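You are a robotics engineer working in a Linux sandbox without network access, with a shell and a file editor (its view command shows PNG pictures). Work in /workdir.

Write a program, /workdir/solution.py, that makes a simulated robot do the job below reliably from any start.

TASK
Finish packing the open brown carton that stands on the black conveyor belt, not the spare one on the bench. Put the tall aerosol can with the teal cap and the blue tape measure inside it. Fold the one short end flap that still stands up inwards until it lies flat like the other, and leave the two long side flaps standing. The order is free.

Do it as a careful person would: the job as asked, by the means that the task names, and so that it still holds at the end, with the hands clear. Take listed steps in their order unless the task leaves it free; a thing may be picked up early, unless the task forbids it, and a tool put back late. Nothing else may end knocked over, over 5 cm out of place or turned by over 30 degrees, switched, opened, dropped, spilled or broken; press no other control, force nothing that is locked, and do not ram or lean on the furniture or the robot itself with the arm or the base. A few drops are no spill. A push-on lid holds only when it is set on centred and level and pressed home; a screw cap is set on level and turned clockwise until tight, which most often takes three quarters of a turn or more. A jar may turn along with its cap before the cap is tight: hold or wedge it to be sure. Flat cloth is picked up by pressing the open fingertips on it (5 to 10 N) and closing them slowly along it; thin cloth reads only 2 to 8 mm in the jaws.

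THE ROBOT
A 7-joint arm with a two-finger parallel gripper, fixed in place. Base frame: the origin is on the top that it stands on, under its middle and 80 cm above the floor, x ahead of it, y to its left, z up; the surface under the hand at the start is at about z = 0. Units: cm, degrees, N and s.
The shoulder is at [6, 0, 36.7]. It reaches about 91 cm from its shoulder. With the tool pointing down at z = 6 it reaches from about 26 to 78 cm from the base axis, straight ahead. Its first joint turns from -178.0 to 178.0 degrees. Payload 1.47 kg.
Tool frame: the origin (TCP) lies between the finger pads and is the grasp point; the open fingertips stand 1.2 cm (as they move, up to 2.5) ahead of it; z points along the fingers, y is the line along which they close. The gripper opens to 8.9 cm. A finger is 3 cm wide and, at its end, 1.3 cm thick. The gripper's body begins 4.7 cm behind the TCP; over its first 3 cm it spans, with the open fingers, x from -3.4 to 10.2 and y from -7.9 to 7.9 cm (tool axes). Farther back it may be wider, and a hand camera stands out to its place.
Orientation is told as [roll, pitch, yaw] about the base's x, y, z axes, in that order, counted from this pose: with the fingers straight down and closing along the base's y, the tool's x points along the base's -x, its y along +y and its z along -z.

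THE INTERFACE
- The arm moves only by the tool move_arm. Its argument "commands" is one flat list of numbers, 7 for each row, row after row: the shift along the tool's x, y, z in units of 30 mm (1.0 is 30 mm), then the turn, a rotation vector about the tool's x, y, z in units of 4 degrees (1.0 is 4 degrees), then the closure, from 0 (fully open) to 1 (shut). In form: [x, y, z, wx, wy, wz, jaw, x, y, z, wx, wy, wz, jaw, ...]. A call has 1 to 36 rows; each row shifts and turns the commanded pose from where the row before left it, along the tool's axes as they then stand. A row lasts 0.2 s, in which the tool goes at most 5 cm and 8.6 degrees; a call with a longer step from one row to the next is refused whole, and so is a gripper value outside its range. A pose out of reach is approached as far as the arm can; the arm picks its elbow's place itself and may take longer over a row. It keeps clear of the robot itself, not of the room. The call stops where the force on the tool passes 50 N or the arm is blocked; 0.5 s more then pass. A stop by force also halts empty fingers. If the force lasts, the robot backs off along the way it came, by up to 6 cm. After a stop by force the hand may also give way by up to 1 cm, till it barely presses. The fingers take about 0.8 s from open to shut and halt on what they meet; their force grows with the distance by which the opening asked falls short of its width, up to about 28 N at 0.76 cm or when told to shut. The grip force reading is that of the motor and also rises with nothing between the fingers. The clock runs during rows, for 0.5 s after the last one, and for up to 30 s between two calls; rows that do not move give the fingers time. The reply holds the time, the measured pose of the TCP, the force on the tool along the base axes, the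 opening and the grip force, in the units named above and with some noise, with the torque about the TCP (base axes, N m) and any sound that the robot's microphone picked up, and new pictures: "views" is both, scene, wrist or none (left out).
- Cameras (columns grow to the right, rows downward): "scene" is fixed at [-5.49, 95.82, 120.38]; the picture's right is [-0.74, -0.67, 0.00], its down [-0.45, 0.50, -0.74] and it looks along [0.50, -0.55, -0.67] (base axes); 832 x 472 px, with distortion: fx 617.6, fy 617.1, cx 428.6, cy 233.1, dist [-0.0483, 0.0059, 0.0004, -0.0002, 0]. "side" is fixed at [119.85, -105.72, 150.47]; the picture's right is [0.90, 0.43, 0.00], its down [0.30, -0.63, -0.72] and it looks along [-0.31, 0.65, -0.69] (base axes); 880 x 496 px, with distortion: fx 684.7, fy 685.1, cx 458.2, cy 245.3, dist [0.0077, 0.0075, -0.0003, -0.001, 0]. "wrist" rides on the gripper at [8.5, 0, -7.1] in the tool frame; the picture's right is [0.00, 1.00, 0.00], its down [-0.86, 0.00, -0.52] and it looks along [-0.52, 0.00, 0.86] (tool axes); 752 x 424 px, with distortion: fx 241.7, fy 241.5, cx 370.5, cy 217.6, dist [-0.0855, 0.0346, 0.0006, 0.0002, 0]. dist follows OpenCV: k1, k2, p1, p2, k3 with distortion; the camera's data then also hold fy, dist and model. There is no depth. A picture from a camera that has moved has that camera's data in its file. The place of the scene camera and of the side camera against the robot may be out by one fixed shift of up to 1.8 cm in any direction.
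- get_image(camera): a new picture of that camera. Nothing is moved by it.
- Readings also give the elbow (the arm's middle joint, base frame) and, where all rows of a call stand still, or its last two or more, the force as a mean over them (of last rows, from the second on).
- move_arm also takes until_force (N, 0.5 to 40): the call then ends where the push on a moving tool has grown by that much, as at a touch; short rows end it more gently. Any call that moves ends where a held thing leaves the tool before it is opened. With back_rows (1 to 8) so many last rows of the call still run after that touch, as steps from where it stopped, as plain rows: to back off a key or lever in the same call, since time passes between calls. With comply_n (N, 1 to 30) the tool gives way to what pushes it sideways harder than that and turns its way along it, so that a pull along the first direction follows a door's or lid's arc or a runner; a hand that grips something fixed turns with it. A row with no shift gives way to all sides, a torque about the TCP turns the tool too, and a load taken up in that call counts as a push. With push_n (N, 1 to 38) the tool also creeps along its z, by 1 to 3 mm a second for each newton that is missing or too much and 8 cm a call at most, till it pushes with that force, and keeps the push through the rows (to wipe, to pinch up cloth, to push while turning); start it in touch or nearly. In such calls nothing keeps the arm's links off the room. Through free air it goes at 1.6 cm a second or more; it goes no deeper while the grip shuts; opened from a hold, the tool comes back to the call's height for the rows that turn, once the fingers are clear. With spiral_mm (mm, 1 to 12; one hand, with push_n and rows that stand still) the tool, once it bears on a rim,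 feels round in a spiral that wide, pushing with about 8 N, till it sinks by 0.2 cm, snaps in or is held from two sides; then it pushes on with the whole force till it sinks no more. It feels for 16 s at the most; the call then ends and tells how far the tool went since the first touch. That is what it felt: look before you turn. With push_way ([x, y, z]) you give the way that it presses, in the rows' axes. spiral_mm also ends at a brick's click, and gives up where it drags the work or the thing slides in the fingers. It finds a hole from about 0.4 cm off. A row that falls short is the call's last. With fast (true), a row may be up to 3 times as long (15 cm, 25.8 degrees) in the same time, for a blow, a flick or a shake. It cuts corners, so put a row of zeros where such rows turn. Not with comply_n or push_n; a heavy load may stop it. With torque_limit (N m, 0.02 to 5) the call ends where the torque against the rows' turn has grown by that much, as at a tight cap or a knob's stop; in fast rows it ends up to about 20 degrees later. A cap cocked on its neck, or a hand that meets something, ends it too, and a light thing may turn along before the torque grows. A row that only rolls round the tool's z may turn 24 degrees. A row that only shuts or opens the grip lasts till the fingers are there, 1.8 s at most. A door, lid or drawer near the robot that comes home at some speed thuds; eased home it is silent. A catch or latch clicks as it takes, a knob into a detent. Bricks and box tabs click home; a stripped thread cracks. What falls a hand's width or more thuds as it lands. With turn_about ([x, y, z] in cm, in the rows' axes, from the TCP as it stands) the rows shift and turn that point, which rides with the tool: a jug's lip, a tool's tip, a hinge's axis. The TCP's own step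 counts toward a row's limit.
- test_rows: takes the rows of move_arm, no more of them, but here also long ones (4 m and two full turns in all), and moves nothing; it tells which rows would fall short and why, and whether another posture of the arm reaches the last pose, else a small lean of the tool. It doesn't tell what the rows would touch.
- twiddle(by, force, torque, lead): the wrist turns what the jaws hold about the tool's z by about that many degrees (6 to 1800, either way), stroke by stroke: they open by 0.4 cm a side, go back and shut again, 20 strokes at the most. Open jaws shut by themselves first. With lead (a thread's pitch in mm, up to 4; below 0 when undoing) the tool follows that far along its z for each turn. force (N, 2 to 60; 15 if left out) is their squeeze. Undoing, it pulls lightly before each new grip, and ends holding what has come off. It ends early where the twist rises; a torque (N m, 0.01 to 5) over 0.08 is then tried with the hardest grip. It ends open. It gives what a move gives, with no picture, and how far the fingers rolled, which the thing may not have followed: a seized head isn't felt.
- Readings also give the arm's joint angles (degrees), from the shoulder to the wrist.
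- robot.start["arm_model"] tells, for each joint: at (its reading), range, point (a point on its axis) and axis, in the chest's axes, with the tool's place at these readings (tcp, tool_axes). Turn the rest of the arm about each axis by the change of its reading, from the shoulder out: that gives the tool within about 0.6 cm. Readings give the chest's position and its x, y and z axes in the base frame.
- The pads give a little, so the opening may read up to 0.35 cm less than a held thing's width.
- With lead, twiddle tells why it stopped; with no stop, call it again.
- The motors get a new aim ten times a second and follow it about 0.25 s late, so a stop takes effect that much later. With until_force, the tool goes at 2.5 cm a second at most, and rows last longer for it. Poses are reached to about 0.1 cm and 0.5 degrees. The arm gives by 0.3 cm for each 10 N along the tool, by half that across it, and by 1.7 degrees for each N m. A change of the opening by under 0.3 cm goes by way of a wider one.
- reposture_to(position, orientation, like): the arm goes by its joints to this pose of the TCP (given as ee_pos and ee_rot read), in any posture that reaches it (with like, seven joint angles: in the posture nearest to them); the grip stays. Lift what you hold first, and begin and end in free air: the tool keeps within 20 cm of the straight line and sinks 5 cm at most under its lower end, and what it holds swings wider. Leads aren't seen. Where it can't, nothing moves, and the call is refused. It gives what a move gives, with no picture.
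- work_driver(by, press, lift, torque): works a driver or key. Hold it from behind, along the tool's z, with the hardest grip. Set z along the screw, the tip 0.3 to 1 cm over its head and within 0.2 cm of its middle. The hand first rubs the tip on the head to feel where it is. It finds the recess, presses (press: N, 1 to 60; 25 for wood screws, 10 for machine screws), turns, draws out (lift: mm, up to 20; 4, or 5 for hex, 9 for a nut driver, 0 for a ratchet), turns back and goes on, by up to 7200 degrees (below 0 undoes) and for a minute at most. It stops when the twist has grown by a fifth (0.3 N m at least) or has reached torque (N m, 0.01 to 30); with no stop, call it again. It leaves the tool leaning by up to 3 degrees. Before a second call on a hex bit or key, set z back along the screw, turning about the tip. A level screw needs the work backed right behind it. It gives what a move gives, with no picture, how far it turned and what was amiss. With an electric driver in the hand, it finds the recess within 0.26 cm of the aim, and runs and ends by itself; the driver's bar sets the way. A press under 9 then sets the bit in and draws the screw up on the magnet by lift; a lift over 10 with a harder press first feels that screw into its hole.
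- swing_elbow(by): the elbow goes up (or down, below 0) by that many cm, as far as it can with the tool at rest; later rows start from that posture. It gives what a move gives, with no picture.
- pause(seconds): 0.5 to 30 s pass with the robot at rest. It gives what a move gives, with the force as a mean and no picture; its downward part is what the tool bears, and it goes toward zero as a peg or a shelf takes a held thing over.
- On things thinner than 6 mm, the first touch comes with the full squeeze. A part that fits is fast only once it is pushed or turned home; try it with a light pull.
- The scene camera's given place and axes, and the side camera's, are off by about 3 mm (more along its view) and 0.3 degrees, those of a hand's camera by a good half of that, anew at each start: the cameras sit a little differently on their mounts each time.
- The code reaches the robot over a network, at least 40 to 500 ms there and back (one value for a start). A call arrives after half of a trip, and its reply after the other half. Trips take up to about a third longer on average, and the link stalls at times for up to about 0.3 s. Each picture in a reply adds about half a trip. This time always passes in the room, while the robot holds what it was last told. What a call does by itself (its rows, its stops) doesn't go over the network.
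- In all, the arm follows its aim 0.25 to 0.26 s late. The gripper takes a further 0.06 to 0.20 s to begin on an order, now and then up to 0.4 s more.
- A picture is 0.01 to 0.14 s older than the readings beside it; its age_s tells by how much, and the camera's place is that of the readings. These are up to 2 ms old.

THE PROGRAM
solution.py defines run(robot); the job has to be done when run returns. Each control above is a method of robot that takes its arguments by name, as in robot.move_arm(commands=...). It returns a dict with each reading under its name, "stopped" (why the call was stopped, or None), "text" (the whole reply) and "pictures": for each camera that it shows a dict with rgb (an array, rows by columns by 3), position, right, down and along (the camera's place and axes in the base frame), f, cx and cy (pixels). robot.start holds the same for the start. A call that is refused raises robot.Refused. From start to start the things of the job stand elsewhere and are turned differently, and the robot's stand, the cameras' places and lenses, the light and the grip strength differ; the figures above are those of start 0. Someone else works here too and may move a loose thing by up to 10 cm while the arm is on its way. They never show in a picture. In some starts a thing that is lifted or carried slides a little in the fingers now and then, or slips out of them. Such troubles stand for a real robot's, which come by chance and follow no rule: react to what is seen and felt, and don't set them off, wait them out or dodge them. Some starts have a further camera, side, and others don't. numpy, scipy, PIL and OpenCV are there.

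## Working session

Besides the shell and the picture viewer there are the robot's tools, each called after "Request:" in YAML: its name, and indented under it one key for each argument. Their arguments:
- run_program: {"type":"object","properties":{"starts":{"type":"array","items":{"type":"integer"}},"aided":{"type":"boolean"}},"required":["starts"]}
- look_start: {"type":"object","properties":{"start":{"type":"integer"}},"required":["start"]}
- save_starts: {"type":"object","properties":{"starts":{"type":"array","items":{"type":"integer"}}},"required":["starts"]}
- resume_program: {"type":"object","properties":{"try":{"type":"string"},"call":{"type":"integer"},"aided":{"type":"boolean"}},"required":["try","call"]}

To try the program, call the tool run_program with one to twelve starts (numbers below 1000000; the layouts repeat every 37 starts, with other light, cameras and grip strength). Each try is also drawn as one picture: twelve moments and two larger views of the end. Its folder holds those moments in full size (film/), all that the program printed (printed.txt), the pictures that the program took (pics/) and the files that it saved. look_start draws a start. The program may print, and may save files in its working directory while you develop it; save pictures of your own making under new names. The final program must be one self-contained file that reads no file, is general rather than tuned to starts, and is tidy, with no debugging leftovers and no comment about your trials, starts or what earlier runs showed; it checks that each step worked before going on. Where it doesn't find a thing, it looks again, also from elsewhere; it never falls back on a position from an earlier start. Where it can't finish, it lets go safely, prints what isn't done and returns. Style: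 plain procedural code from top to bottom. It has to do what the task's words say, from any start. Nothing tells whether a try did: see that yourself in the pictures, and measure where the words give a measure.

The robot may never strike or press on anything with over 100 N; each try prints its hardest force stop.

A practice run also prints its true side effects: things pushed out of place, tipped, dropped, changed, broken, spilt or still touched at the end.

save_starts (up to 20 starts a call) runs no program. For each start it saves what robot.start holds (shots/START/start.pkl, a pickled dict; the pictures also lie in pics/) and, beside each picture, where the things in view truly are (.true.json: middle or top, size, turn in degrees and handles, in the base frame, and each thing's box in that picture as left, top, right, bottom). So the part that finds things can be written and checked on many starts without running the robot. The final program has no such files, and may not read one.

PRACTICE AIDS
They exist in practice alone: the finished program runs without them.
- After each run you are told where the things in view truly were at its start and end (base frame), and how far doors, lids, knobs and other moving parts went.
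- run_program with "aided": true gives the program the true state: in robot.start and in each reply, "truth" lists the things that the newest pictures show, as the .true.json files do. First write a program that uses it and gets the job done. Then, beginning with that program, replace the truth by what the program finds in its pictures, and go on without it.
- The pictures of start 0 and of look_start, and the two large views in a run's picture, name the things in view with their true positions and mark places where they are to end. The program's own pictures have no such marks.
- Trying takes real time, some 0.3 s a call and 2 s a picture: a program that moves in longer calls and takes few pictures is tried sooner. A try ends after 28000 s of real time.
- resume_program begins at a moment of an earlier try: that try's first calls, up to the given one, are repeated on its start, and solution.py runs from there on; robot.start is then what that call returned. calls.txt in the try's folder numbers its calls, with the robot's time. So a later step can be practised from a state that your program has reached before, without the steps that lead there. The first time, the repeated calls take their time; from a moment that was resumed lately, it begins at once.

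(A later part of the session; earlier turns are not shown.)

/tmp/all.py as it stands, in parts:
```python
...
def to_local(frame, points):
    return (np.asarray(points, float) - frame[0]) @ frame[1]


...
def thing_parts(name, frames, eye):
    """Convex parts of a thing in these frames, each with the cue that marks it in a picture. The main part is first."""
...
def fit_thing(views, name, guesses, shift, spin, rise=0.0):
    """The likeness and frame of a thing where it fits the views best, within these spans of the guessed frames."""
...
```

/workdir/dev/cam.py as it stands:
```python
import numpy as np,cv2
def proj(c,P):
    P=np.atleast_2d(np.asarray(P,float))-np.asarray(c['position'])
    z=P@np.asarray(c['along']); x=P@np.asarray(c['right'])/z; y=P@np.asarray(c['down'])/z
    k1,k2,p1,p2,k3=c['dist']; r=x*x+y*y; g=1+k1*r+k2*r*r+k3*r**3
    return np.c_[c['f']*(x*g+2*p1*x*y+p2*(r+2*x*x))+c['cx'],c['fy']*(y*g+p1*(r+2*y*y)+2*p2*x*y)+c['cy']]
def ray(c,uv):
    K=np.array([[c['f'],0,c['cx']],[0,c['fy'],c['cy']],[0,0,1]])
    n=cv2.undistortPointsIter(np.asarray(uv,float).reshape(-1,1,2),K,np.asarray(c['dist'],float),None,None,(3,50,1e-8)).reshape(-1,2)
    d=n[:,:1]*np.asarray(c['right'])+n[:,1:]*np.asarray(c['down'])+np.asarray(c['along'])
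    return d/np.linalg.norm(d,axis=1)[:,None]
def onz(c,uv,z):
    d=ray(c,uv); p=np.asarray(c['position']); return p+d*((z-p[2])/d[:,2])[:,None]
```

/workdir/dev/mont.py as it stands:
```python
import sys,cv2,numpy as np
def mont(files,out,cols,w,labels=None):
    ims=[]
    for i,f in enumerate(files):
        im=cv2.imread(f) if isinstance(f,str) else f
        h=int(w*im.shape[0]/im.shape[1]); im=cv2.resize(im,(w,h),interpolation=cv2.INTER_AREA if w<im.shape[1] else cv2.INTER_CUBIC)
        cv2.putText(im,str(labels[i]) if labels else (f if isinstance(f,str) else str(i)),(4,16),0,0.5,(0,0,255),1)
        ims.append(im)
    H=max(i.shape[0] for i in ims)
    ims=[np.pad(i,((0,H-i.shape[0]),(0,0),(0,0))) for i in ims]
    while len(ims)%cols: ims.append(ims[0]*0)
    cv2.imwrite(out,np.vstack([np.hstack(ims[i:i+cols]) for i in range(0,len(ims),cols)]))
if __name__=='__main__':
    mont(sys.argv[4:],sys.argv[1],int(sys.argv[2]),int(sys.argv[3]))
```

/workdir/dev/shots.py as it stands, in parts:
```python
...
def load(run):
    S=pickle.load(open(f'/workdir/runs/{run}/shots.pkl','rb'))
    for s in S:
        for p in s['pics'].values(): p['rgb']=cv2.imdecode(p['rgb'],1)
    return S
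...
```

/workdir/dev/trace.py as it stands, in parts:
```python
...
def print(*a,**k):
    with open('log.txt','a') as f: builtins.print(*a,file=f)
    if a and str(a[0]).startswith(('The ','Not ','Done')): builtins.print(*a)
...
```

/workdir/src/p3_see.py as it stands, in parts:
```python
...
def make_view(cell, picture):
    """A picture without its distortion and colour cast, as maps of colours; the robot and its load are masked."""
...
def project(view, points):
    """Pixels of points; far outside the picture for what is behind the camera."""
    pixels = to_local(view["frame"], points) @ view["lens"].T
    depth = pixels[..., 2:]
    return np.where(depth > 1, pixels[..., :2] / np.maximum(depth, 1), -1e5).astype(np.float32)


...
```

```bash
cd /workdir; cat src/p3b_find.py src/p5_run.py
```

```text
# ---------------------------------------------------------------- finding the station and the carton

def panel_match(view, frames, spread):
    """How many of the panel's controls show their colour where these frames of the station put them."""
    spots = placed(frames, np.array([spot for _, spot in CONTROLS]))
    patch = np.ones((2 * spread + 1,) * 2, np.uint8)
    maps = {colour: blur(cv2.dilate(view[colour], patch), 2) for colour in dict(CONTROLS)}
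    return sum(sample(view, maps[colour], spots[..., k, :]) for k, (colour, _) in enumerate(CONTROLS))


def spot_station(view):
    """The best match of the panel in a view, trying each red spot as each red control, and the station's frame."""
    spots = cv2.connectedComponentsWithStats(np.uint8(view["red"] > 0.5))[3][1:]
    rays = np.c_[spots, np.ones(len(spots))] @ (view["frame"][1] @ np.linalg.inv(view["lens"])).T
    rays, eye = rays[rays[:, 2] < -0.3], view["frame"][0]
    if not len(rays):
        return 0, None
    axes = turn(2, np.arange(0, 360, 2))
    origins = np.array([(eye + rays * (spot[2] - eye[2]) / rays[:, 2:])[:, None] - apply(axes, spot)
                        for colour, spot in CONTROLS if colour == "red"])
    match = panel_match(view, (origins, axes), 3)
    best = np.unravel_index(match.argmax(), match.shape)
    return match.max(), (origins[best], axes[best[2]])


def fit_station(views, station):
    """The belt's top is at 0 where the robot stands on it; else the bench's is."""
    base, middle = to_local(station, (0, 0, 0)), np.array(PANEL[0]) * [1, 1, 0]
    height = 0 if BELT_X[0] < base[0] and abs(base[1]) < FRAME_Y else -BENCH_Z
    x, y, _ = to_world(station, middle)

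    def frames(dx, dy, spin):
        axes = turn(2, spin) @ station[1]
        return vec(x + dx, y + dy, height) - apply(axes, middle), axes

    best, _ = search(lambda trials: -sum(panel_match(view, frames(*trials.T), 0) for view in views), [-4] * 3, [4] * 3)
    return frames(*best)


def find_station(cell):
    """Look for the control panel from afar, then all round with the hand's camera, and measure it from close by."""
    views = look_from_afar(cell) + [look(cell)]
    for azimuth in (None, 45, -45, 0, 80, -80, 20, -20):
        if azimuth is not None:
            facing = SHOULDER * [1, 1, 0], turn(2, azimuth)
            views = look_from(cell, to_world(facing, (70, 0, 0)), [to_world(facing, (38, 0, 70))])
        match, station = max(map(spot_station, views), key=lambda found: found[0], default=(0, None))
        if match > 4.5:
            cell["station"] = station
            close = look_from(cell, to_world(station, PANEL[0]), to_world(station, [(45, -45, 50), (30, -22, 60)]))
            station = fit_station(close, station) if close else station
            if any(panel_match(view, station, 2) > 4.5 for view in close):
                cell["station"] = station
                return True
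            cell["station"] = None
    return False


def carton_parts(carton):
    flaps = [placed(flap_frame(carton, k), box_points((0, 0, FLAP_WIDTH / 2), (0.1, FLAPS[k][2], FLAP_WIDTH / 2), 4))
             for k in range(3)]
    return [placed(carton["frame"], box_points((0, 0, 12.7), (18, 12, 12.7), 4))] + flaps


def displacement(frame, other):
    """How far the carton's corners are apart between two of its frames, at the most."""
    corners = box_points((0, 0, 0), (18, 12, 0))
    return norm(to_world(frame, corners) - to_world(other, corners), axis=1).max()


def edge_strength(view, carton, flap):
    """How sharp an edge the picture has along the free edge of a flap, from 0 to 1."""
    along = np.linspace(-0.85, 0.85, 24) * FLAPS[flap][2]
    points = placed(flap_frame(carton, flap), vec(0, along, FLAP_WIDTH))
    run = project(view, points[..., 13:14, :]) - project(view, points[..., 10:11, :])
    run /= norm(run, axis=-1, keepdims=True) + 1e-6
    down, right = (sample(view, slope, points) for slope in view["slopes"])
    return ramp(np.abs(right * run[..., 1] - down * run[..., 0]), 0, 0.1).mean(-1)


def fit_carton(cell, views, guess, spans, scale=0.5):
    """How well the carton's outline and edges fit the views (up to 1), and the carton that fits best.

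    It is looked for within spans of a guess: its shift, its turn, the tilt of the side flaps and of the end flap.
    """
    origin, axes = guess["frame"]
    weights = []
    for view in views:
        spare = silhouette(view, [to_world(cell["station"], box_points(*SPARE_CARTON, 6))])
        area = max((silhouette(view, carton_parts(guess)) & view["open"]).sum(), 5000)
        weights.append(np.minimum(2 * view["brown"] - 1, np.where(spare, 0.2, 1)) * view["open"] / area)

    def carton_at(dx, dy, spin, left, right, end):
        tilts = guess["tilts"] + np.stack([left, right, end, 0 * end], -1)
        return {"frame": (origin + vec(dx, dy, 0), turn(2, spin) @ axes), "tilts": tilts}

    def cost_of(trials):
        carton = carton_at(*trials.T)
        parts = carton_parts(carton)
        outline = np.mean([coverage(view, weight, parts, scale) for view, weight in zip(views, weights)], 0)
        edges = np.mean([edge_strength(view, carton, flap) for view in views for flap in range(4)], 0)
        return 1e-5 * (trials[:, 3:5] ** 2).sum(1) - 0.8 * outline - 0.2 * edges

    span = np.array(spans)[[0, 0, 1, 2, 2, 3]]
    best, cost = search(cost_of, -span, span, 4, 12, 70)
    return -cost, carton_at(*best)


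def measure_carton(cell, views, guesses):
    """Fit the carton from the best of some guesses: its place, then the tilt of its end flap, then all together."""
    fits = [fit_carton(cell, views, guess, (11, 25, 8, 0)) for guess in guesses]
    carton = max(fits, key=lambda fit: fit[0])[1]
    carton["tilts"][END_FLAP] = 35
    carton = fit_carton(cell, views, carton, (0, 0, 0, 90))[1]
    return fit_carton(cell, views, carton, (1.5, 3, 10, 5), 1.0)


def is_inside(cell, name):
    return name in cell["things"] and all(np.abs(to_local(cell["carton"]["frame"], cell["things"][name][0])) < (18, 12, 17))


def place_carton(cell, carton):
    """Note the carton's new place; what is in it has gone along."""
    for name, frame in cell["things"].items():
        if is_inside(cell, name):
            cell["things"][name] = compose(carton["frame"], compose(invert(cell["carton"]["frame"]), frame))
    cell["carton"] = carton


def find_carton(cell):
    """Measure the carton from three sides. Where it is not known or not there, first search the whole belt."""
    station, carton, views = cell["station"], cell["carton"], []
    for attempt in range(3):
        guesses = [carton]
        if carton is None or attempt:
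            middle = compose(station, ((45, 0, 0), np.eye(3)))
            views += look_from_afar(cell) + look_from(cell, middle[0], [to_world(middle, (-20, -10 * attempt, 72))])
            carton = {"frame": middle, "tilts": np.array([0.0, 0, 0, 90])}
            carton = fit_carton(cell, views, carton, (35, 180, 0, 0), 0.25)[1]
            guesses = [carton, dict(carton, frame=compose(carton["frame"], (np.zeros(3), turn(2, 180))))]
        frame = carton["frame"]
        side = min((-32, 32), key=lambda y: abs(reach(to_world(frame, (0, y, 0))) - 40))
        views = look_from(cell, to_world(frame, (0, 0, 22)), to_world(frame, [(0, side, 62), (17, 0, 68), (-19, 0, 68)]))
        fit, carton = measure_carton(cell, views, guesses) if len(views) > 1 else (0, carton)
        if fit > 0.6:
            place_carton(cell, carton)
            return True
    return False


def carton_stays(cell, posture):
    """Go to a posture over the carton and see that it is where it was; in doubt, measure it anew."""
    known = cell["carton"]
    if not travel(cell, posture):
        return False
    views = [look(cell)]
    near, far = (fit_carton(cell, views, known, spans)[0] for spans in ((0.6, 1, 3, 3), (11, 20, 0, 0)))
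    if near > max(far - 0.01, 0.4):
        return True
    return find_carton(cell) and displacement(known["frame"], cell["carton"]["frame"]) < 1 and travel(cell, posture)


# ---------------------------------------------------------------- the job

def is_folded(cell):
    return abs(cell["carton"]["tilts"][END_FLAP] - 90) < 10


def is_away(cell):
    return cell["home"] is not None and displacement(cell["home"], cell["carton"]["frame"]) > 2.5


def bring_within_reach(cell):
    for _ in range(4):
        if can_work_here(cell) or not slide_carton(cell):
            break


def fold_flap(cell):
    for _ in range(4):
        if not is_folded(cell) and not cell["held"]:
            fold(cell)


def slide_back(cell):
    for _ in range(5):
        if is_away(cell) and not cell["held"]:
            slide_carton(cell, cell["home"])


def run(robot):
    cell = {"robot": robot, "jaw": 0.0, "held": None, "station": None, "carton": None, "home": None, "things": {},
            "free": np.zeros(GRID_SIZE, bool)}
    note(cell, robot.start)
    if not (find_station(cell) and find_carton(cell)):
        print("Not done: the carton on the conveyor was not found, so nothing is packed or folded.")
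        return

    bring_within_reach(cell)
    for name in HALF:
        pack(cell, name)
    if not is_away(cell) or best_sliding(cell, cell["home"], flaps=(0, 1)):
        fold_flap(cell)
    slide_back(cell)
    fold_flap(cell)

    faults = [f"the {name} was not seen in the carton" for name in HALF if not is_inside(cell, name)]
    faults += ["the end flap does not lie flat"] * (not is_folded(cell))
    faults += ["the carton is not back in its place"] * int(is_away(cell))
    print("Not done: " + "; ".join(faults) + "." if faults else "Done: both things are packed and the flap lies flat.")
```

```bash
cd /workdir; cat src/p4_work.py
```

```text
# ---------------------------------------------------------------- picking and placing

def held_width(held):
    return 2 * extent(held[0], held[1][1], [0, 1, 0])


def gap_to_goods(cell, postures, body):
    return (distance_to_goods(cell, sphere_centres(postures, body)) - body[:, 4]).min((1, 2))


def plan_grasp(cell, name):
    """A way down onto a thing that stands or lies there. The hand leans only where it has to."""
    middle, axes = frame = cell["things"][name]
    sides = heading(axes[:, max(k for k in range(3) if abs(axes[2, k]) < 0.7)])
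    boxes, rise = obstacles(cell, but=name), np.linspace(0, 1, 6)
    body = body_spheres(FULL_OPENING)
    load = spheres([(0, *to_world(frame, [a, b]), radius) for a, b, radius in thing_capsules(name)])
    lowest = 0.0 if name == "can" else 2.4 - extent(name, axes, UP)

    def grip(spin, lean):
        yaw = bearing(middle) + spin
        if not stands_on_end(name, axes):
            yaw = sides + 90 * np.round((yaw - sides) / 90)
        rotation = hand(yaw, lean, yaw)
        under_palm = (extent(name, axes, rotation[..., 2]) - 3.9) / -rotation[..., 2, 2]
        return middle + vec(0, 0, np.maximum(under_palm, lowest)), rotation

    def shifts(drift):
        return apply(turn(2, bearing(middle)), vec(-drift * rise ** 3, 0, 20 * rise))

    def path_of(spin, lean, drift):
        position, rotation = grip(spin, lean)
        return position + shifts(drift), rotation

    def rate(postures, spin, lean, drift):
        width = 2 * extent(name, axes, grip(spin, lean)[1][..., 1])
        lifted = load[:, 1:4] + shifts(drift[:, None])[:, 2:, None]
        gap = np.minimum(clearance(postures, body, boxes).min(1), distance_to_boxes(lifted, boxes).min((1, 2)))
        room = np.minimum(gap, gap_to_goods(cell, postures[:, :4], body))
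        cost = 0.06 * np.abs(lean) + 0.03 * drift + 0.6 * width + 0.002 * np.abs(spin)
        return cost - 0.4 * np.minimum(room, 3) - 2 * np.minimum(room, 0.5), np.maximum(-1 - gap, width - 7.5)

    return plan(path_of, rate, [-180, -50, 0], [180, 50, 12])


def plan_setting(cell, held, frame, area, height, judge_spot):
    """A way down from a height that sets a held thing within an area (two corners) of a frame, as low as the arm gets.

    judge_spot(postures, body, x, y) gives a further cost and gap.
    """
    name, in_hand = held
    boxes, body = obstacles(cell, but=name), body_spheres(min(held_width(held) + 1.5, FULL_OPENING), held)
    resting = cell["things"][name][1]
    camera_side = heading((resting @ in_hand[1].T)[:, 0])
    rise = np.linspace(0, 1, 8) ** 1.3

    def path_of(x, y, fall, spin, lean, toward, entry):
        spot = to_world(frame, vec(x, y, fall))
        azimuth = bearing(spot)
        axes = turn(2, azimuth + spin - camera_side) @ resting
        axes = tip_over(entry * rise ** 2, azimuth) @ tip_over(lean, azimuth + toward) @ axes
        middle = spot + vec(0, 0, extent(name, axes, UP) + rise * (height - fall))
        return compose((middle, axes), invert(in_hand))

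    def rate(postures, x, y, fall, spin, lean, toward, entry):
        cost, gap = judge_spot(postures, body, x, y)
        gap = np.minimum(gap, clearance(postures, body, boxes).min(1))
        return cost + fall + 0.04 * np.abs(lean) + 0.01 * entry - 1.5 * np.minimum(gap, 2.2), 0.9 - gap

    most = 5 if stands_on_end(name, resting) else 25
    return plan(path_of, rate, [*area[0], 0, -165, -most, -90, 0], [*area[1], 0.7 * height, 165, most, 90, height],
                broods=12, rounds=18)


def plan_packing(cell, held):
    """The tape measure goes to one side of the opening, to leave room for the can."""
    floor = compose(cell["carton"]["frame"], ((-5.7, 0, CARTON_FLOOR), np.eye(3)))
    aside = 0.3 if held[0] == "tape measure" else 0.0
    return plan_setting(cell, held, floor, [(-9.5, -9.5), (9.5, 9.5)], 41.5,
                        lambda postures, body, x, y: (-aside * np.minimum(np.hypot(x, y), 6), 10))


def plan_parking(cell, held):
    """A free place on the front of the bench where a thing can be gripped anew from straight above."""
    bench = compose(cell["station"], ((0, BENCH_FRONT, BENCH_Z), np.eye(3)))

    def judge_spot(postures, body, x, y):
        return 0.2 * np.abs(reach(to_world(bench, vec(x, y, 0))) - 60), gap_to_goods(cell, postures[:, :5], body) + 0.5

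    return plan_setting(cell, held, bench, [(-40, 6), (60, 24)], 20, judge_spot)


def pick(cell, name):
    """Take a thing up, looking again on the way down. Tells whether it is in the hand."""
    set_opening(cell, FULL_OPENING)
    planned, grasp = cell["things"][name], plan_grasp(cell, name)
    if grasp is None or not travel(cell, grasp["postures"][-1]):
        return False
    path = grasp["path"]
    if thing_stays(cell, name) and move(cell, path[:1:-1], until_force=6) and thing_stays(cell, name):
        seen = cell["things"][name]
        path = [compose(seen, compose(invert(planned), pose)) for pose in path]
        held = name, compose(invert(path[0]), seen)
        if move(cell, path[2::-1], until_force=6):
            set_opening(cell, 0)
            if abs(cell["width"] - held_width(held)) < 0.9:
                cell["held"] = held
            else:
                set_opening(cell, FULL_OPENING)
    rise_along(cell, path)
    return cell["held"] is not None


def rise_along(cell, path):
    """Go to the top of a path that leads upward, also where a held thing is lost on the way."""
    for _ in range(2):
        if move(cell, [pose for pose in path if pose[0][2] > cell["pose"][0][2] + 1], step=2):
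            break


def set_down(cell, way):
    """From the top of a planned way: lower the held thing till it bears, let go and come back up."""
    name, in_hand = held = cell["held"]
    path = way["path"]
    bottom, axes = path[0]
    above = [pose for pose in path[::-1] if pose[0][2] > bottom[2] + 3] + [(bottom + 2.5 * UP, axes)]
    if move(cell, above, until_force=5):
        move(cell, [(bottom - 1.5 * UP * (way["choices"][2] < 1.2), axes)], step=0.25, until_force=2)
    landed = cell["held"] is not None and cell["pose"][0][2] < bottom[2] + 5
    if landed:
        cell["things"][name] = compose(cell["pose"], in_hand)
        cell["held"] = None
        set_opening(cell, held_width(held) + 1.5)
    rise_along(cell, path)
    return landed


def put_in(cell):
    """Carry the held thing over the carton and set it down inside."""
    for _ in range(4):
        way = plan_packing(cell, cell["held"])
        if way and carton_stays(cell, way["postures"][-1]) and cell["held"] and set_down(cell, way):
            return True
        if not cell["held"]:
            break
    return False


def park(cell):
    """Set the held thing down on the bench."""
    way = plan_parking(cell, cell["held"])
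    return way is not None and travel(cell, way["postures"][-1]) and set_down(cell, way)


def pack(cell, name):
    """Get one thing into the carton; where it is missed or lost on the way, look for it and start anew."""
    missing = 0
    for _ in range(12):
        if cell["held"]:
            park(cell)
            continue
        set_opening(cell, FULL_OPENING)
        if not find_thing(cell, name):
            missing += 1
            if missing == 2:
                break
        elif is_inside(cell, name):
            break
        elif pick(cell, name):
            leaning = cell["pose"][1][2, 2] > -np.cos(np.radians(10))
            if not (leaning and reach(cell["things"][name][0]) > 68):
                put_in(cell)


# ---------------------------------------------------------------- sliding the carton and folding its flap

def plan_sliding(cell, flap, goal=None):
    """A way to pinch a standing flap and slide the carton to a goal frame; with no goal, well within reach."""
    carton, station = cell["carton"], cell["station"]
    origin, axes = carton["frame"]
    hinge, fixtures = flap_frame(carton, flap), fixture_boxes(cell)
    own = carton_boxes(dict(carton, frame=BASE))
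    body, part = body_spheres(3.5), np.array([0, 0, 0.2, 0.4, 0.6, 0.8, 1, 1])
    outline = np.unique(box_points((0, 0, 0.5), (18, 12, 0), 9), axis=0)
    sides = [((30, y, 0), (70, 10, 5)) for y in (-FRAME_Y - 11.5, FRAME_Y + 11.5)]
    bounds = [[box(station, *limit)] for limit in TENSIONERS + sides + [SPARE_CARTON]] + [fixtures[:len(STAND)]]
    margins = [min(distance_to_boxes(to_world(carton["frame"], outline), bound).min() - 0.5, 2) for bound in bounds]

    def frames(x, y, spin, part):
        return origin + vec(x * part, y * part, 0), turn(2, spin * part) @ axes

    def path_of(along, bite, side, lean, x, y, spin):
        rotation = hand(np.where(side < 0, -90, 90), lean, 90)
        position = vec(0, along, FLAP_WIDTH - bite) - 8 * rotation[..., 2] * np.array([1, 0, 0, 0, 0, 0, 0, 1])[:, None]
        return compose(frames(x, y, spin, part), compose(invert(carton["frame"]), compose(hinge, (position, rotation))))

    def rate(postures, along, bite, side, lean, x, y, spin):
        places, turns = frames(x[:, None], y[:, None], spin[:, None], part)
        centres = sphere_centres(postures, body)
        riding = (centres - places[..., None, :]) @ turns
        gap = np.minimum(distance_to_boxes(centres, fixtures) - 2, distance_to_boxes(riding, own)) - body[:, 4]
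        arm_of_grip = to_world(hinge, vec(0, along, 0)) - origin
        lever = np.abs(np.cross(arm_of_grip, vec(x, y, 0))[:, 2]) / (np.hypot(x, y) + 0.1)
        cost, shortfall = 0.1 * lever + 0.02 * np.abs(lean) - 0.8 * bite, 0.7 - gap.min((1, 2))
        if goal is None:
            swept = placed(frames(x[:, None], y[:, None], spin[:, None], np.linspace(0.1, 1, 10)), outline)
            for bound, margin in zip(bounds, margins):
                shortfall = np.maximum(shortfall, margin - distance_to_boxes(swept, bound).min((1, 2)))
            shortfall = np.maximum(shortfall, BELT_X[0] + 10 - to_local(station, places[:, -1])[:, 0])
            cost += 0.6 * (reach(places[:, -1] - 6 * turns[:, -1, :, 0]) - 47).clip(0)
            cost += 0.03 * np.hypot(x, y) + 0.06 * np.abs(spin)
        return cost, shortfall

    length = FLAPS[flap][2] - 2
    low, high = [-60, -60, -60], [60, 60, 60]
    if goal is not None:
        low = high = [*(goal[0] - origin)[:2], wrap(heading(goal[1][:, 0]) - heading(axes[:, 0]))]
    return plan(path_of, rate, [-length, 1.6, -1, -65, *low], [length, 3.2, 1, 65, *high], broods=16, rounds=24)


def best_sliding(cell, goal=None, flaps=(0, 1, END_FLAP)):
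    ways = [plan_sliding(cell, flap, goal) for flap in flaps if abs(cell["carton"]["tilts"][flap]) < 25]
    return min(filter(None, ways), key=lambda way: way["cost"], default=None)


def slide_carton(cell, goal=None):
    """Slide the carton by one of its flaps, then see where it has got to. Tells whether there was a way to try."""
    way = best_sliding(cell, goal)
    if way is None or (goal is None and norm(way["choices"][4:6]) < 4):
        return False
    set_opening(cell, 4.5)
    if not carton_stays(cell, way["postures"][0]):
        return True
    cell["home"] = cell["home"] or cell["carton"]["frame"]
    path = way["path"]
    if move(cell, path[:2], until_force=5):
        set_opening(cell, 0)
        if 0.15 < cell["width"] < 1:
            grip = compose(invert(cell["aim"]), cell["carton"]["frame"])
            move(cell, path[2:-1], step=0.6, until_force=9)
            (x, y, _), axes = compose(cell["aim"], grip)
            place_carton(cell, dict(cell["carton"], frame=(vec(x, y, cell["station"][0][2]), turn(2, heading(axes[:, 0])))))
        set_opening(cell, 3.5)
    position, rotation = cell["aim"]
    move(cell, [(position - 8 * rotation[:, 2], rotation)], step=1.5)
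    find_carton(cell)
    return True


def plan_fold(cell):
    """A way for the shut fingertips to come down behind the end flap and lay it over, round its hinge."""
    carton = cell["carton"]
    hinge = compose(carton["frame"], (FLAPS[END_FLAP][0], np.eye(3)))
    boxes, body = obstacles(cell, flaps=(0, 1, 3)), body_spheres(0)
    standing = carton_boxes(carton, [END_FLAP])[-1:]
    first = carton["tilts"][END_FLAP] - 22
    angles = np.radians(np.r_[first, np.linspace(first, 90, 8), 90])
    lift = np.r_[7, np.zeros(8), 17]

    def path_of(along, radius, spin, lean, toward, back):
        azimuth = bearing(hinge[0])
        rotation = hand(azimuth + spin, lean, azimuth + toward)
        tip = to_world(hinge, vec(radius * np.sin(angles), along, radius * np.cos(angles) + lift))
        tip = tip - back[..., None] * lift[:, None] * (turn(2, azimuth) @ [1, 0, 0])
        under = 0.25 + 1.5 * np.abs(rotation[..., 2, 0]) + 1.3 * np.abs(rotation[..., 2, 1])
        return tip - 2.4 * rotation[..., 2] + vec(0, 0, under * np.sin(angles).clip(0)), rotation

    def rate(postures, along, radius, spin, lean, toward, back):
        gap = np.minimum(clearance(postures, body, boxes).min(1), clearance(postures[:, :2], body, standing).min(1) + 0.5)
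        return 0.04 * np.abs(lean) + 0.05 * np.abs(along) + 0.3 * np.abs(radius - 8.5) - np.minimum(gap, 3), 1.2 - gap

    return plan(path_of, rate, [-8, 7, -165, -50, -90, 0], [8, 9.8, 165, 50, 90, 0.6], broods=12, rounds=18)


def fold(cell):
    """Lay the end flap flat and press it a little farther, as card springs back. Then see how it lies."""
    way = plan_fold(cell)
    set_opening(cell, 0)
    if way is None or not carton_stays(cell, way["postures"][0]):
        return
    path = way["path"]
    flat, axes = path[-2]
    if move(cell, path[:-2], until_force=8):
        move(cell, [(flat, axes), (flat - 0.8 * UP, axes)], step=0.12, until_force=2.5)
        move(cell, [(cell["aim"][0] + UP, axes)], step=0.12)
        cell["carton"]["tilts"][END_FLAP] = 90
    move(cell, [(cell["aim"][0] + 3 * UP, axes), path[-1]], step=2)
    find_carton(cell)


def can_work_here(cell):
    """Whether the flap can be folded and both things set right down on the carton's floor where it stands."""
    trial = dict(cell, things={})
    for name, half in HALF.items():
        trial["things"][name] = BASE
        held = name, compose(invert((vec(0, 0, half[2] - 3.9), DOWNWARD)), BASE)
        way = plan_packing(trial, held)
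        if way is None or way["choices"][2] > 1:
            return False
        trial["things"][name] = compose(way["path"][0], held[1])
    return plan_fold(trial) is not None
```

```bash
cd /workdir; cat dev/lib.py dev/trace.py dev/shots.py dev/lg.sh solution.py
```

```text
import sys; sys.path.insert(0,'/workdir/dev')
import glob
for _f in sorted(glob.glob('/workdir/src/p*.py')): exec(compile(open(_f).read(),_f,'exec'))
import truth as TR, time, pickle, json
np.set_printoptions(precision=1,suppress=True,linewidth=200)
def true_station(s,T=None):
    l=s%37
    if l==20: return np.array([45,55,.6]),turn(2,0)
    if l in(0,2,18,20,23,30): return np.array([45,45,.6]),turn(2,0)
    if l in(10,11): return np.array([63.64,7.07,.6]),turn(2,-45)
    if l==34: return np.zeros(3),turn(2,90)
    if l in(3,15,32): return turn(2,45)@[-5.1,0,0],turn(2,45)
    return np.zeros(3),turn(2,45)
def true_carton(T):
    c,y=TR.carton(T); g=lambda k:T.get(k+' flap of the open carton',{}).get('now',0)
    return dict(frame=(c-[0,0,25.2],turn(2,y)),tilts=np.array([g('back'),g('front'),g('trailing'),90.]))
def true_things(T):
    c=T['contact cleaner can']; t=T['tape measure']
    return {'can':(np.array(c['centre'])+[0,0,.7],np.eye(3)),'tape measure':(np.array(t['centre'],float),turn(2,t['yaw']))}
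def true_cell(s):
    st,T=TR.load(s)
    th=true_things(T)
    return dict(station=true_station(s),carton=true_carton(T),things=th,held=None,joints=np.array(st['joint angles']),width=8.9,resting={k:v[1] for k,v in th.items()})
# prints what the main steps do, and compares what is seen with the truth where there is one
import os,inspect,builtins
SHOTS=[]; TT={}; CLOCK=[0]
START=int(os.getcwd().split('start')[-1].split('_')[0])
def print(*a,**k):
    with open('log.txt','a') as f: builtins.print(*a,file=f)
    if a and str(a[0]).startswith(('The ','Not ','Done')): builtins.print(*a)
def _tthing(T,name):
    t=T['contact cleaner can' if name=='can' else name]
    if name=='can':
        if t['tilt']<30: return (np.array(t['centre'])+[0,0,.7],np.eye(3))
        l=np.array(T['lid'].get('centre') or T['lid']['top'])-t['centre']; return (np.array(t['centre'])+.7*l/norm(l),turn(2,heading(l))@turn(1,90))
    return (np.array(t['centre'],float),turn(2,t['yaw'])@(turn(0,90) if t['tilt']>45 and t['foot_top_z'][1]-t['foot_top_z'][0]<4.5 else np.eye(3)))
def _cmp(name,cell,a):
    try:
        if name=='find_station':
            st=true_station(START); f=cell['station']; return 'err %s %.1f'%(to_local(st,f[0]),wrap(heading(f[1][:,0])-heading(st[1][:,0])))
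        if name in('find_carton','carton_stays'):
            c=cell['carton']; o='at %s %.0f %s'%(to_local(cell['station'],c['frame'][0])[:2],wrap(heading(c['frame'][1][:,0])-heading(cell['station'][1][:,0])),c['tilts'][:3])
            if not TT: return o
            t=true_carton(TT); return o+' err %.1f %s'%(displacement(c['frame'],t['frame']),(c['tilts']-t['tilts'])[:3])
        if name in('find_at','find_inside','thing_stays'):
            f=cell['things'][a[1]]; o='at %s up %s'%(f[0],f[1][2])
            if not TT: return o
            t=_tthing(TT,a[1]); return o+' err %s %.0f%s'%(f[0]-t[0],(heading(f[1][:,1])-heading(t[1][:,1])+90)%180-90,'' if abs(f[1][2,2]-t[1][2,2])<.5 else ' WRONG REST')
    except Exception as e: return ''
    return ''
DEPTH=[0]
def _wrap(name):
    f=globals()[name]
    def g(*a,**k):
        t=time.time(); DEPTH[0]+=1
        try: r=f(*a,**k)
        finally: DEPTH[0]-=1
        s=r if not isinstance(r,dict) else ('cost %.1f'%r['cost'],r['choices'])
        if name in('fit_thing','fit_carton'): s='%.3f'%r[0]
        if name=='spot_thing': s=[p[:2].round() .tolist() for p in r]
        if name not in('move','travel','aim_camera','route') or r is None or (r is False and name!='move'):
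            print(' '*DEPTH[0]+'[%d]'%CLOCK[0],name,[x for x in a[1:] if isinstance(x,(str,int))],'->',s,_cmp(name,a[0],a),'%.0fs'%(time.time()-t))
        return r
    globals()[name]=g
for _n in '''route move travel aim_camera plan_grasp plan_packing plan_parking pick set_down put_in park pack plan_sliding slide_carton plan_fold fold can_work_here
find_station find_carton carton_stays fit_carton find_at find_inside thing_stays fit_thing spot_thing'''.split(): _wrap(_n)
LAST=[0]
_note=note
def note(cell,reply,aim=None):
    r=_note(cell,reply,aim); tx=reply['text']; LAST[0]=cell['joints']; CLOCK[0]=reply['clock']
    if reply['stopped'] or (aim is not None and not r) or 'heard' in tx or norm(reply['wrist_force'])>7:
        print('   ! t',reply['clock'],(reply['stopped'] or '')[:45],'at',reply['ee_pos'],'aim',aim and aim[0],'F',reply['wrist_force'],'w',reply['width'],[l for l in tx.split('\n') if 'heard' in l])
    return r
_make_view=make_view
def make_view(cell,p):
    tags=[f.function for f in inspect.stack()[1:14] if f.function.startswith(('find_','thing_st','carton_st'))]
    SHOTS.append(dict(tag=tags[0],pic=dict(p,rgb=cv2.imencode('.png',p['rgb'])[1]),T=dict(TT),t=CLOCK[0],
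        **{k:cell[k] for k in('joints','width','held','station')},carton=pickle.loads(pickle.dumps(cell['carton'])),things=dict(cell['things'])))
    return _make_view(cell,p)
_run=run
def run(robot):
    class R:
        def __getattr__(s,n):
            f=getattr(robot,n)
            if n not in('reposture_to','get_image'): return f
            def g(**k):
                try: r=f(**k)
                except robot.Refused as e: print('   ! refused',e,'from',LAST[0],'to',np.array(k.get('like'))); raise
                if isinstance(r.get('truth'),list): TT.update({t['name']:t for t in r['truth']})
                return r
            return g
    if isinstance(robot.start.get('truth'),list): TT.update({t['name']:t for t in robot.start['truth']})
    try: _run(R())
    finally: pickle.dump(SHOTS,open('views.pkl','wb'))
from lib import *
import cam as CAM
from mont import mont
def load(run):
    S=pickle.load(open(f'/workdir/runs/{run}/shots.pkl','rb'))
    for s in S:
        for p in s['pics'].values(): p['rgb']=cv2.imdecode(p['rgb'],1)
    return S
def startof(run): return int(run.split('start')[-1])
def ortho(p,st,xs,ys,z,k=8):
    X,Y=np.meshgrid(np.arange(*xs,1/k),np.arange(ys[1],ys[0],-1/k)); P=to_world(st,vec(X,Y,z)).reshape(-1,3)
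    uv=CAM.proj(p,P).astype(np.float32); d=(P-p['position']); bad=(d@p['along'])<0.3*norm(d,axis=1); uv[bad]=-9
    uv=uv.reshape(X.shape+(2,)); return cv2.remap(p['rgb'],uv[...,0],uv[...,1],cv2.INTER_CUBIC)[...,::-1].copy()
def grid(im,xs,ys,k=8,step=10):
    for x in range(int(np.ceil(xs[0]/step))*step,xs[1],step):
        u=int((x-xs[0])*k); cv2.line(im,(u,0),(u,im.shape[0]),(0,255,0),1); cv2.putText(im,str(x),(u+2,im.shape[0]-4),0,.4,(0,0,255),1)
    for y in range(int(np.ceil(ys[0]/step))*step,ys[1],step):
        v=int((ys[1]-y)*k); cv2.line(im,(0,v),(im.shape[1],v),(0,255,0),1); cv2.putText(im,str(y),(2,v-2),0,.4,(0,0,255),1)
    return im
import os
def runs(): return sorted(os.path.basename(os.path.dirname(f)) for f in glob.glob('/workdir/runs/*/shots.pkl'))
def vw(s,cam='wrist'): return make_view(s,s['pics'][cam])
def tthing(T,name):
    t=T['contact cleaner can' if name=='can' else name]
    if name=='can':
        if t['tilt']<30: return (np.array(t['centre'])+[0,0,.7],np.eye(3))
        l=np.array(T['lid'].get('centre') or T['lid']['top'])-t['centre']; return (np.array(t['centre'])+.7*l/norm(l),turn(2,heading(l))@turn(1,90))
    return (np.array(t['centre'],float),turn(2,t['yaw'])@(turn(0,90) if t['tilt']>45 and t['foot_top_z'][1]-t['foot_top_z'][0]<4.5 else np.eye(3)))
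def edge(im,m,c):
    cv2.drawContours(im,cv2.findContours(np.uint8(m),cv2.RETR_LIST,cv2.CHAIN_APPROX_NONE)[0],-1,c,1); return im
#!/bin/bash
# lg.sh RUN [from] [n]
grep -v "fit_carton\|plan_sliding" /workdir/runs/$1/log.txt | sed "s/tape measure/tape/;s/array//g;s/  */ /g;s/stopped in row//;s/the force on the tool ch[a-z]*/force/" | tail -n +${2:-1} | head -${3:-200} | cut -c1-135
exec(open('/workdir/dev/lib.py').read())
exec(compile(open('/workdir/dev/trace.py').read(),'trace.py','exec'))
```

```bash
cd /workdir; cat > dev/vs.py <<'EOF'
from shots import *
def loadv(run):
    S=pickle.load(open(f'/workdir/runs/{run}/views.pkl','rb'))
    for s in S: s['pic']['rgb']=cv2.imdecode(s['pic']['rgb'],1)
    return S
def mv(s): return make_view(s,s['pic'])
def crop(v,p,r=9,size=200):
    uv=project(v,p); d=norm(v['frame'][0]-p); R=int(v['lens'][0,0]*r/max(to_local(v['frame'],p)[2],3))+1
    M=np.float32([[size/2/R,0,size/2-uv[0]*size/2/R],[0,size/2/R,size/2-uv[1]*size/2/R]])
    return cv2.warpAffine(v['rgb'],M,(size,size),flags=cv2.INTER_CUBIC)[...,::-1].copy(),M
def drawparts(im,M,v,name,frame,c):
    for cue,pts in thing_parts(name,frame,v['frame'][0]).items():
        uv=project(v,pts)@M[:,:2].T+M[:,2]
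        cv2.polylines(im,[cv2.convexHull(np.int32(uv*16))],True,c,1,cv2.LINE_AA,4)
    return im
def tile(ims,n):
    h,w=ims[0].shape[:2]; ims=list(ims)+[np.zeros_like(ims[0])]*(-len(ims)%n)
    return np.vstack([np.hstack(ims[i:i+n]) for i in range(0,len(ims),n)])
EOF
export OMP_NUM_THREADS=1 OPENBLAS_NUM_THREADS=1
cd dev; python - <<'EOF'
from vs import *
for r in ['012_start3','012_start0','012_start30','012_start33']:
    S=loadv(r); print(r,len(S),' '.join(f"{i}:{s['tag'][:8]}" for i,s in enumerate(S) if not s['tag'].startswith(('find_car','find_st','carton'))))
print(list(S[-1]['T'].keys()))
print(S[-1]['T']['tape measure'])
print([ (k,v) for k,v in S[-1]['T'].items() if 'ink' in k])
EOF
cat /workdir/dev/lg.sh >/dev/null; bash /workdir/dev/lg.sh 012_start30 1 70
```

```text
012_start3 83 11:find_thi 12:find_thi 13:find_thi 14:find_thi 15:find_at 16:find_at 17:find_at 18:thing_st 19:find_at 20:find_at 21:find_at 22:thing_st 23:find_at 24:find_at 25:find_at 26:thing_st 27:thing_st 28:find_at 29:find_at 30:find_at 31:thing_st 32:find_at 33:find_at 34:find_at 35:thing_st 36:thing_st 37:find_at 38:find_at 39:find_at 40:thing_st 41:thing_st 42:find_at 43:find_at 44:find_at 45:thing_st 46:find_at 47:find_at 48:find_at 49:thing_st 50:find_at 51:find_at 52:find_at 53:thing_st 54:thing_st 55:find_at 56:find_at 57:find_at 58:thing_st 59:find_at 60:find_at 61:find_at 62:thing_st 63:find_at 64:find_at 65:find_at 66:thing_st 67:find_thi 68:find_thi 69:find_thi 70:find_thi 71:find_at 72:find_at 73:find_at 74:thing_st 75:thing_st 77:find_ins 78:find_ins
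012_start0 92 15:find_thi 16:find_thi 17:find_thi 18:find_thi 19:find_at 20:find_at 21:find_at 22:thing_st 23:find_at 24:find_at 25:find_at 26:find_at 27:find_at 28:find_at 29:thing_st 30:find_at 31:find_at 32:find_at 33:find_at 34:find_at 35:find_at 36:find_at 37:find_at 38:find_at 39:find_at 40:find_at 41:find_at 42:find_at 43:find_at 44:find_at 45:find_at 46:find_at 47:find_at 48:thing_st 49:find_at 50:find_at 51:find_at 52:find_at 53:find_at 54:find_at 55:find_at 56:find_at 57:find_at 58:find_thi 59:find_thi 60:find_thi 61:find_thi 62:find_at 63:find_at 64:find_at 65:thing_st 66:thing_st 67:find_at 68:find_at 69:find_at 70:thing_st 71:thing_st 72:find_at 73:find_at 74:find_at 75:thing_st 76:thing_st 78:find_ins 79:find_ins
012_start30 100 15:find_thi 16:find_thi 17:find_thi 18:find_thi 19:find_at 20:find_at 21:find_at 22:thing_st 23:find_at 24:find_at 25:find_at 26:thing_st 27:find_at 28:find_at 29:find_at 30:thing_st 31:find_at 32:find_at 33:find_at 34:thing_st 35:find_at 36:find_at 37:find_at 38:thing_st 39:find_at 40:find_at 41:find_at 42:thing_st 43:find_at 44:find_at 45:find_at 46:thing_st 47:find_at 48:find_at 49:find_at 50:thing_st 51:find_at 52:find_at 53:find_at 54:thing_st 55:find_at 56:find_at 57:find_at 58:thing_st 59:find_at 60:find_at 61:find_at 62:thing_st 63:find_at 64:find_at 65:find_at 66:thing_st 67:find_thi 68:find_thi 69:find_thi 70:find_thi 71:find_at 72:find_at 73:find_at 74:thing_st 75:thing_st 76:find_at 77:find_at 78:find_at 79:thing_st 80:thing_st 82:find_ins 83:find_ins
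012_start33 48 15:find_thi 16:find_thi 17:find_thi 18:find_thi 19:find_at 20:find_at 21:find_at 22:thing_st 23:thing_st 26:find_ins 27:find_ins 28:find_thi 29:find_thi 30:find_thi 31:find_thi 32:find_at 33:find_at 34:find_at 35:thing_st 36:thing_st 38:find_ins 39:find_ins
['contact cleaner can', 'tape measure', 'trailing flap of the open carton', 'front flap of the open carton', 'arm tip roller', 'leading flap of the open carton', 'back flap of the open carton', 'folding arm', 'air valve', 'main switch', 'lid', 'start button', 'stop button', 'reset button', 'box of wood screws', 'jog button', 'speed dial', 'light bulb box', 'arm button', 'open carton', 'craft glue bottle', 'small wax polish tin', 'small enamel tin', 'rubber stamp', 'packing slip', 'ink pad', 'front flap of the spare carton', 'marker pen', 'leading flap of the spare carton', 'spare carton', 'trailing flap of the spare carton', 'back flap of the spare carton', 'empty tape core', 'kitchen scale tare button']
{'name': 'tape measure', 'centre': [41.5, -50.9, 2.7], 'size': [7.2, 3.2, 6.7], 'yaw': 68.0, 'tilt': 1, 'foot_top_z': [-0.6, 6.1]}
[('ink pad', {'name': 'ink pad', 'centre': [35.9, 29.9, 1.6], 'size': [11.0, 14.4, 1.6], 'yaw': 1.0, 'tilt': 0, 'foot_top_z': [0.8, 2.4]})]
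[18] find_station [] -> True err [0.4 1.4 0. ] -1.0 45s
[38] find_carton [] -> True at [41.8 -7. ] -15 [-0.3 -2.6 3.8] err 0.6 [ 2.7 -0.6 0.8] 39s
 [38] plan_packing [] -> ('cost 27.0', ([ -5.9, -4.1, 28.4, 147.9, 25. , 0.9, 19.7])) 2s
[38] can_work_here [] -> False 2s
 [59] carton_stays [] -> True at [41.8 -7. ] -15 [-0.3 -2.6 3.8] err 0.6 [ 2.7 -0.6 0.8] 7s
 [102] find_carton [] -> True at [-1.1 -4.8] 0 [-0.3 -1.7 5.3] err 0.4 [ 2.8 -0.3 2.3] 22s
[102] slide_carton [] -> True 99s
 [102] plan_packing [] -> ('cost -3.3', ([ 4.3, -4.4, 0. , 85.3, -24.9, 56.7, 40.3])) 2s
 [102] plan_packing [] -> ('cost -2.8', ([ -2.2, 3.3, 0. , -110.5, -3.5, -39.3, 15.7])) 2s
 [102] plan_fold [] -> ('cost -1.4', ([ -4.7, 8.5, 81.1, 0.4, -54.5, 0.3])) 2s
[102] can_work_here [] -> True 5s
 [124] spot_thing ['tape'] -> [[52.0, -13.0], [19.0, 20.0], [42.0, 7.0], [101.0, 22.0]] 0s
 [142] fit_thing ['tape', 10, 180] -> 0.634 1s
 [142] fit_thing ['tape', 1, 180] -> 0.625 0s
 [142] find_at ['tape'] -> True at [ 54.3 -13.6 3.1] up [0. 0. 1.] err [-0.1 0.1 -0.2] -1 29s
 [150] plan_grasp ['tape'] -> ('cost 1.4', ([-105.3, -16.6, 0. ])) 1s
 [160] fit_thing ['tape', 4, 20] -> 0.694 0s
 [160] thing_stays ['tape'] -> False at [ 54.3 -13.6 3.1] up [0. 0. 1.] err [-0.1 0.1 -0.2] -1 2s
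 [160] pick ['tape'] -> False 20s
 [179] fit_thing ['tape', 10, 180] -> 0.619 1s
 [179] fit_thing ['tape', 1, 180] -> 0.622 0s
 [179] find_at ['tape'] -> True at [ 54.4 -13.7 3.1] up [0. 0. 1.] err [-0. 0. -0.2] -1 24s
 [183] plan_grasp ['tape'] -> ('cost 1.8', ([-104.4, -23.8, 0. ])) 1s
 [188] fit_thing ['tape', 4, 20] -> 0.647 0s
 [188] thing_stays ['tape'] -> False at [ 54.4 -13.7 3.1] up [0. 0. 1.] err [-0. 0. -0.2] -1 2s
 [188] pick ['tape'] -> False 11s
 [205] fit_thing ['tape', 10, 180] -> 0.626 1s
 [205] fit_thing ['tape', 1, 180] -> 0.622 0s
 [205] find_at ['tape'] -> True at [ 54.4 -13.6 2.9] up [0. 0. 1.] err [-0. 0.1 -0.4] -2 22s
 [210] plan_grasp ['tape'] -> ('cost 0.9', ([-105.5, -3.7, 0. ])) 1s
 [221] fit_thing ['tape', 4, 20] -> 0.684 0s
 [221] thing_stays ['tape'] -> False at [ 54.4 -13.6 2.9] up [0. 0. 1.] err [-0. 0.1 -0.4] -2 3s
 [221] pick ['tape'] -> False 16s
 [238] fit_thing ['tape', 10, 180] -> 0.623 1s
 [238] fit_thing ['tape', 1, 180] -> 0.618 0s
 [238] find_at ['tape'] -> True at [ 54.4 -13.6 2.9] up [0. 0. 1.] err [-0. 0.1 -0.4] -2 19s
 [242] plan_grasp ['tape'] -> ('cost 0.6', ([-106.7, -0. , 0. ])) 1s
 [253] fit_thing ['tape', 4, 20] -> 0.683 0s
 [253] thing_stays ['tape'] -> False at [ 54.4 -13.6 2.9] up [0. 0. 1.] err [-0. 0.1 -0.4] -2 2s
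 [253] pick ['tape'] -> False 14s
 [269] fit_thing ['tape', 10, 180] -> 0.620 1s
 [269] fit_thing ['tape', 1, 180] -> 0.628 0s
 [269] find_at ['tape'] -> True at [ 54.3 -13.6 2.9] up [0. 0. 1.] err [-0.1 0.1 -0.4] -2 21s
 [274] plan_grasp ['tape'] -> ('cost 0.6', ([-105.6, 0.1, 0. ])) 1s
 [285] fit_thing ['tape', 4, 20] -> 0.685 0s
 [285] thing_stays ['tape'] -> False at [ 54.3 -13.6 2.9] up [0. 0. 1.] err [-0.1 0.1 -0.4] -2 2s
 [285] pick ['tape'] -> False 18s
 [302] fit_thing ['tape', 10, 180] -> 0.629 1s
 [302] fit_thing ['tape', 1, 180] -> 0.619 0s
 [302] find_at ['tape'] -> True at [ 54.3 -13.6 3. ] up [0. 0. 1.] err [-0.1 0.1 -0.3] -1 18s
 [306] plan_grasp ['tape'] -> ('cost 1.6', ([-104.5, -10.9, 0. ])) 1s
 [316] fit_thing ['tape', 4, 20] -> 0.684 0s
 [316] thing_stays ['tape'] -> False at [ 54.3 -13.6 3. ] up [0. 0. 1.] err [-0.1 0.1 -0.3] -1 2s
 [316] pick ['tape'] -> False 16s
 [333] fit_thing ['tape', 10, 180] -> 0.625 1s
 [333] fit_thing ['tape', 1, 180] -> 0.625 0s
 [333] find_at ['tape'] -> True at [ 54.3 -13.6 3. ] up [0. 0. 1.] err [-0.1 0.1 -0.3] -1 18s
 [337] plan_grasp ['tape'] -> ('cost 1.6', ([-105. , -10.7, 0. ])) 1s
 [346] fit_thing ['tape', 4, 20] -> 0.694 0s
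 [346] thing_stays ['tape'] -> False at [ 54.3 -13.6 3. ] up [0. 0. 1.] err [-0.1 0.1 -0.3] -1 2s
 [346] pick ['tape'] -> False 12s
 [366] fit_thing ['tape', 10, 180] -> 0.620 1s
 [366] fit_thing ['tape', 1, 180] -> 0.624 0s
 [366] find_at ['tape'] -> True at [ 54.4 -13.6 3. ] up [0. 0. 1.] err [-0. 0.1 -0.3] -1 20s
 [370] plan_grasp ['tape'] -> ('cost 1.8', ([-104.2, -22.3, 0. ])) 1s
 [374] fit_thing ['tape', 4, 20] -> 0.628 0s
 [374] thing_stays ['tape'] -> False at [ 54.4 -13.6 3. ] up [0. 0. 1.] err [-0. 0.1 -0.3] -1 2s
 [374] pick ['tape'] -> False 8s
 [391] fit_thing ['tape', 10, 180] -> 0.613 1s
 [391] fit_thing ['tape', 1, 180] -> 0.612 0s
```

```bash
cd /workdir/dev; export OMP_NUM_THREADS=1 OPENBLAS_NUM_THREADS=1; python - <<'EOF'
from vs import *
ims=[]
for r,idx in [('012_start3',[15,16,17,18,26,27]),('012_start0',[19,20,21,22,29,48]),('012_start30',[19,20,21,22,26,30]),('012_start33',[19,20,21,22,23,26])]:
    S=loadv(r)
    for i in idx:
        s=S[i]; v=mv(s)
        f=S[idx[3]]['things']['tape measure'] if 'tape measure' not in s['things'] else s['things']['tape measure']
        im,M=crop(v,f[0],11,250)
        drawparts(im,M,v,'tape measure',f,(0,255,0))
        if s['tag']=='thing_stays':
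            like,g=fit_thing([v],'tape measure',[f],4,20); drawparts(im,M,v,'tape measure',g,(0,0,255))
        cv2.putText(im,f'{r[9:]} {i}',(2,12),0,.45,(0,255,255),1); ims.append(im)
cv2.imwrite('/workdir/m/ink1.png',tile(ims,6))
EOF
```

```text
(no output)
```

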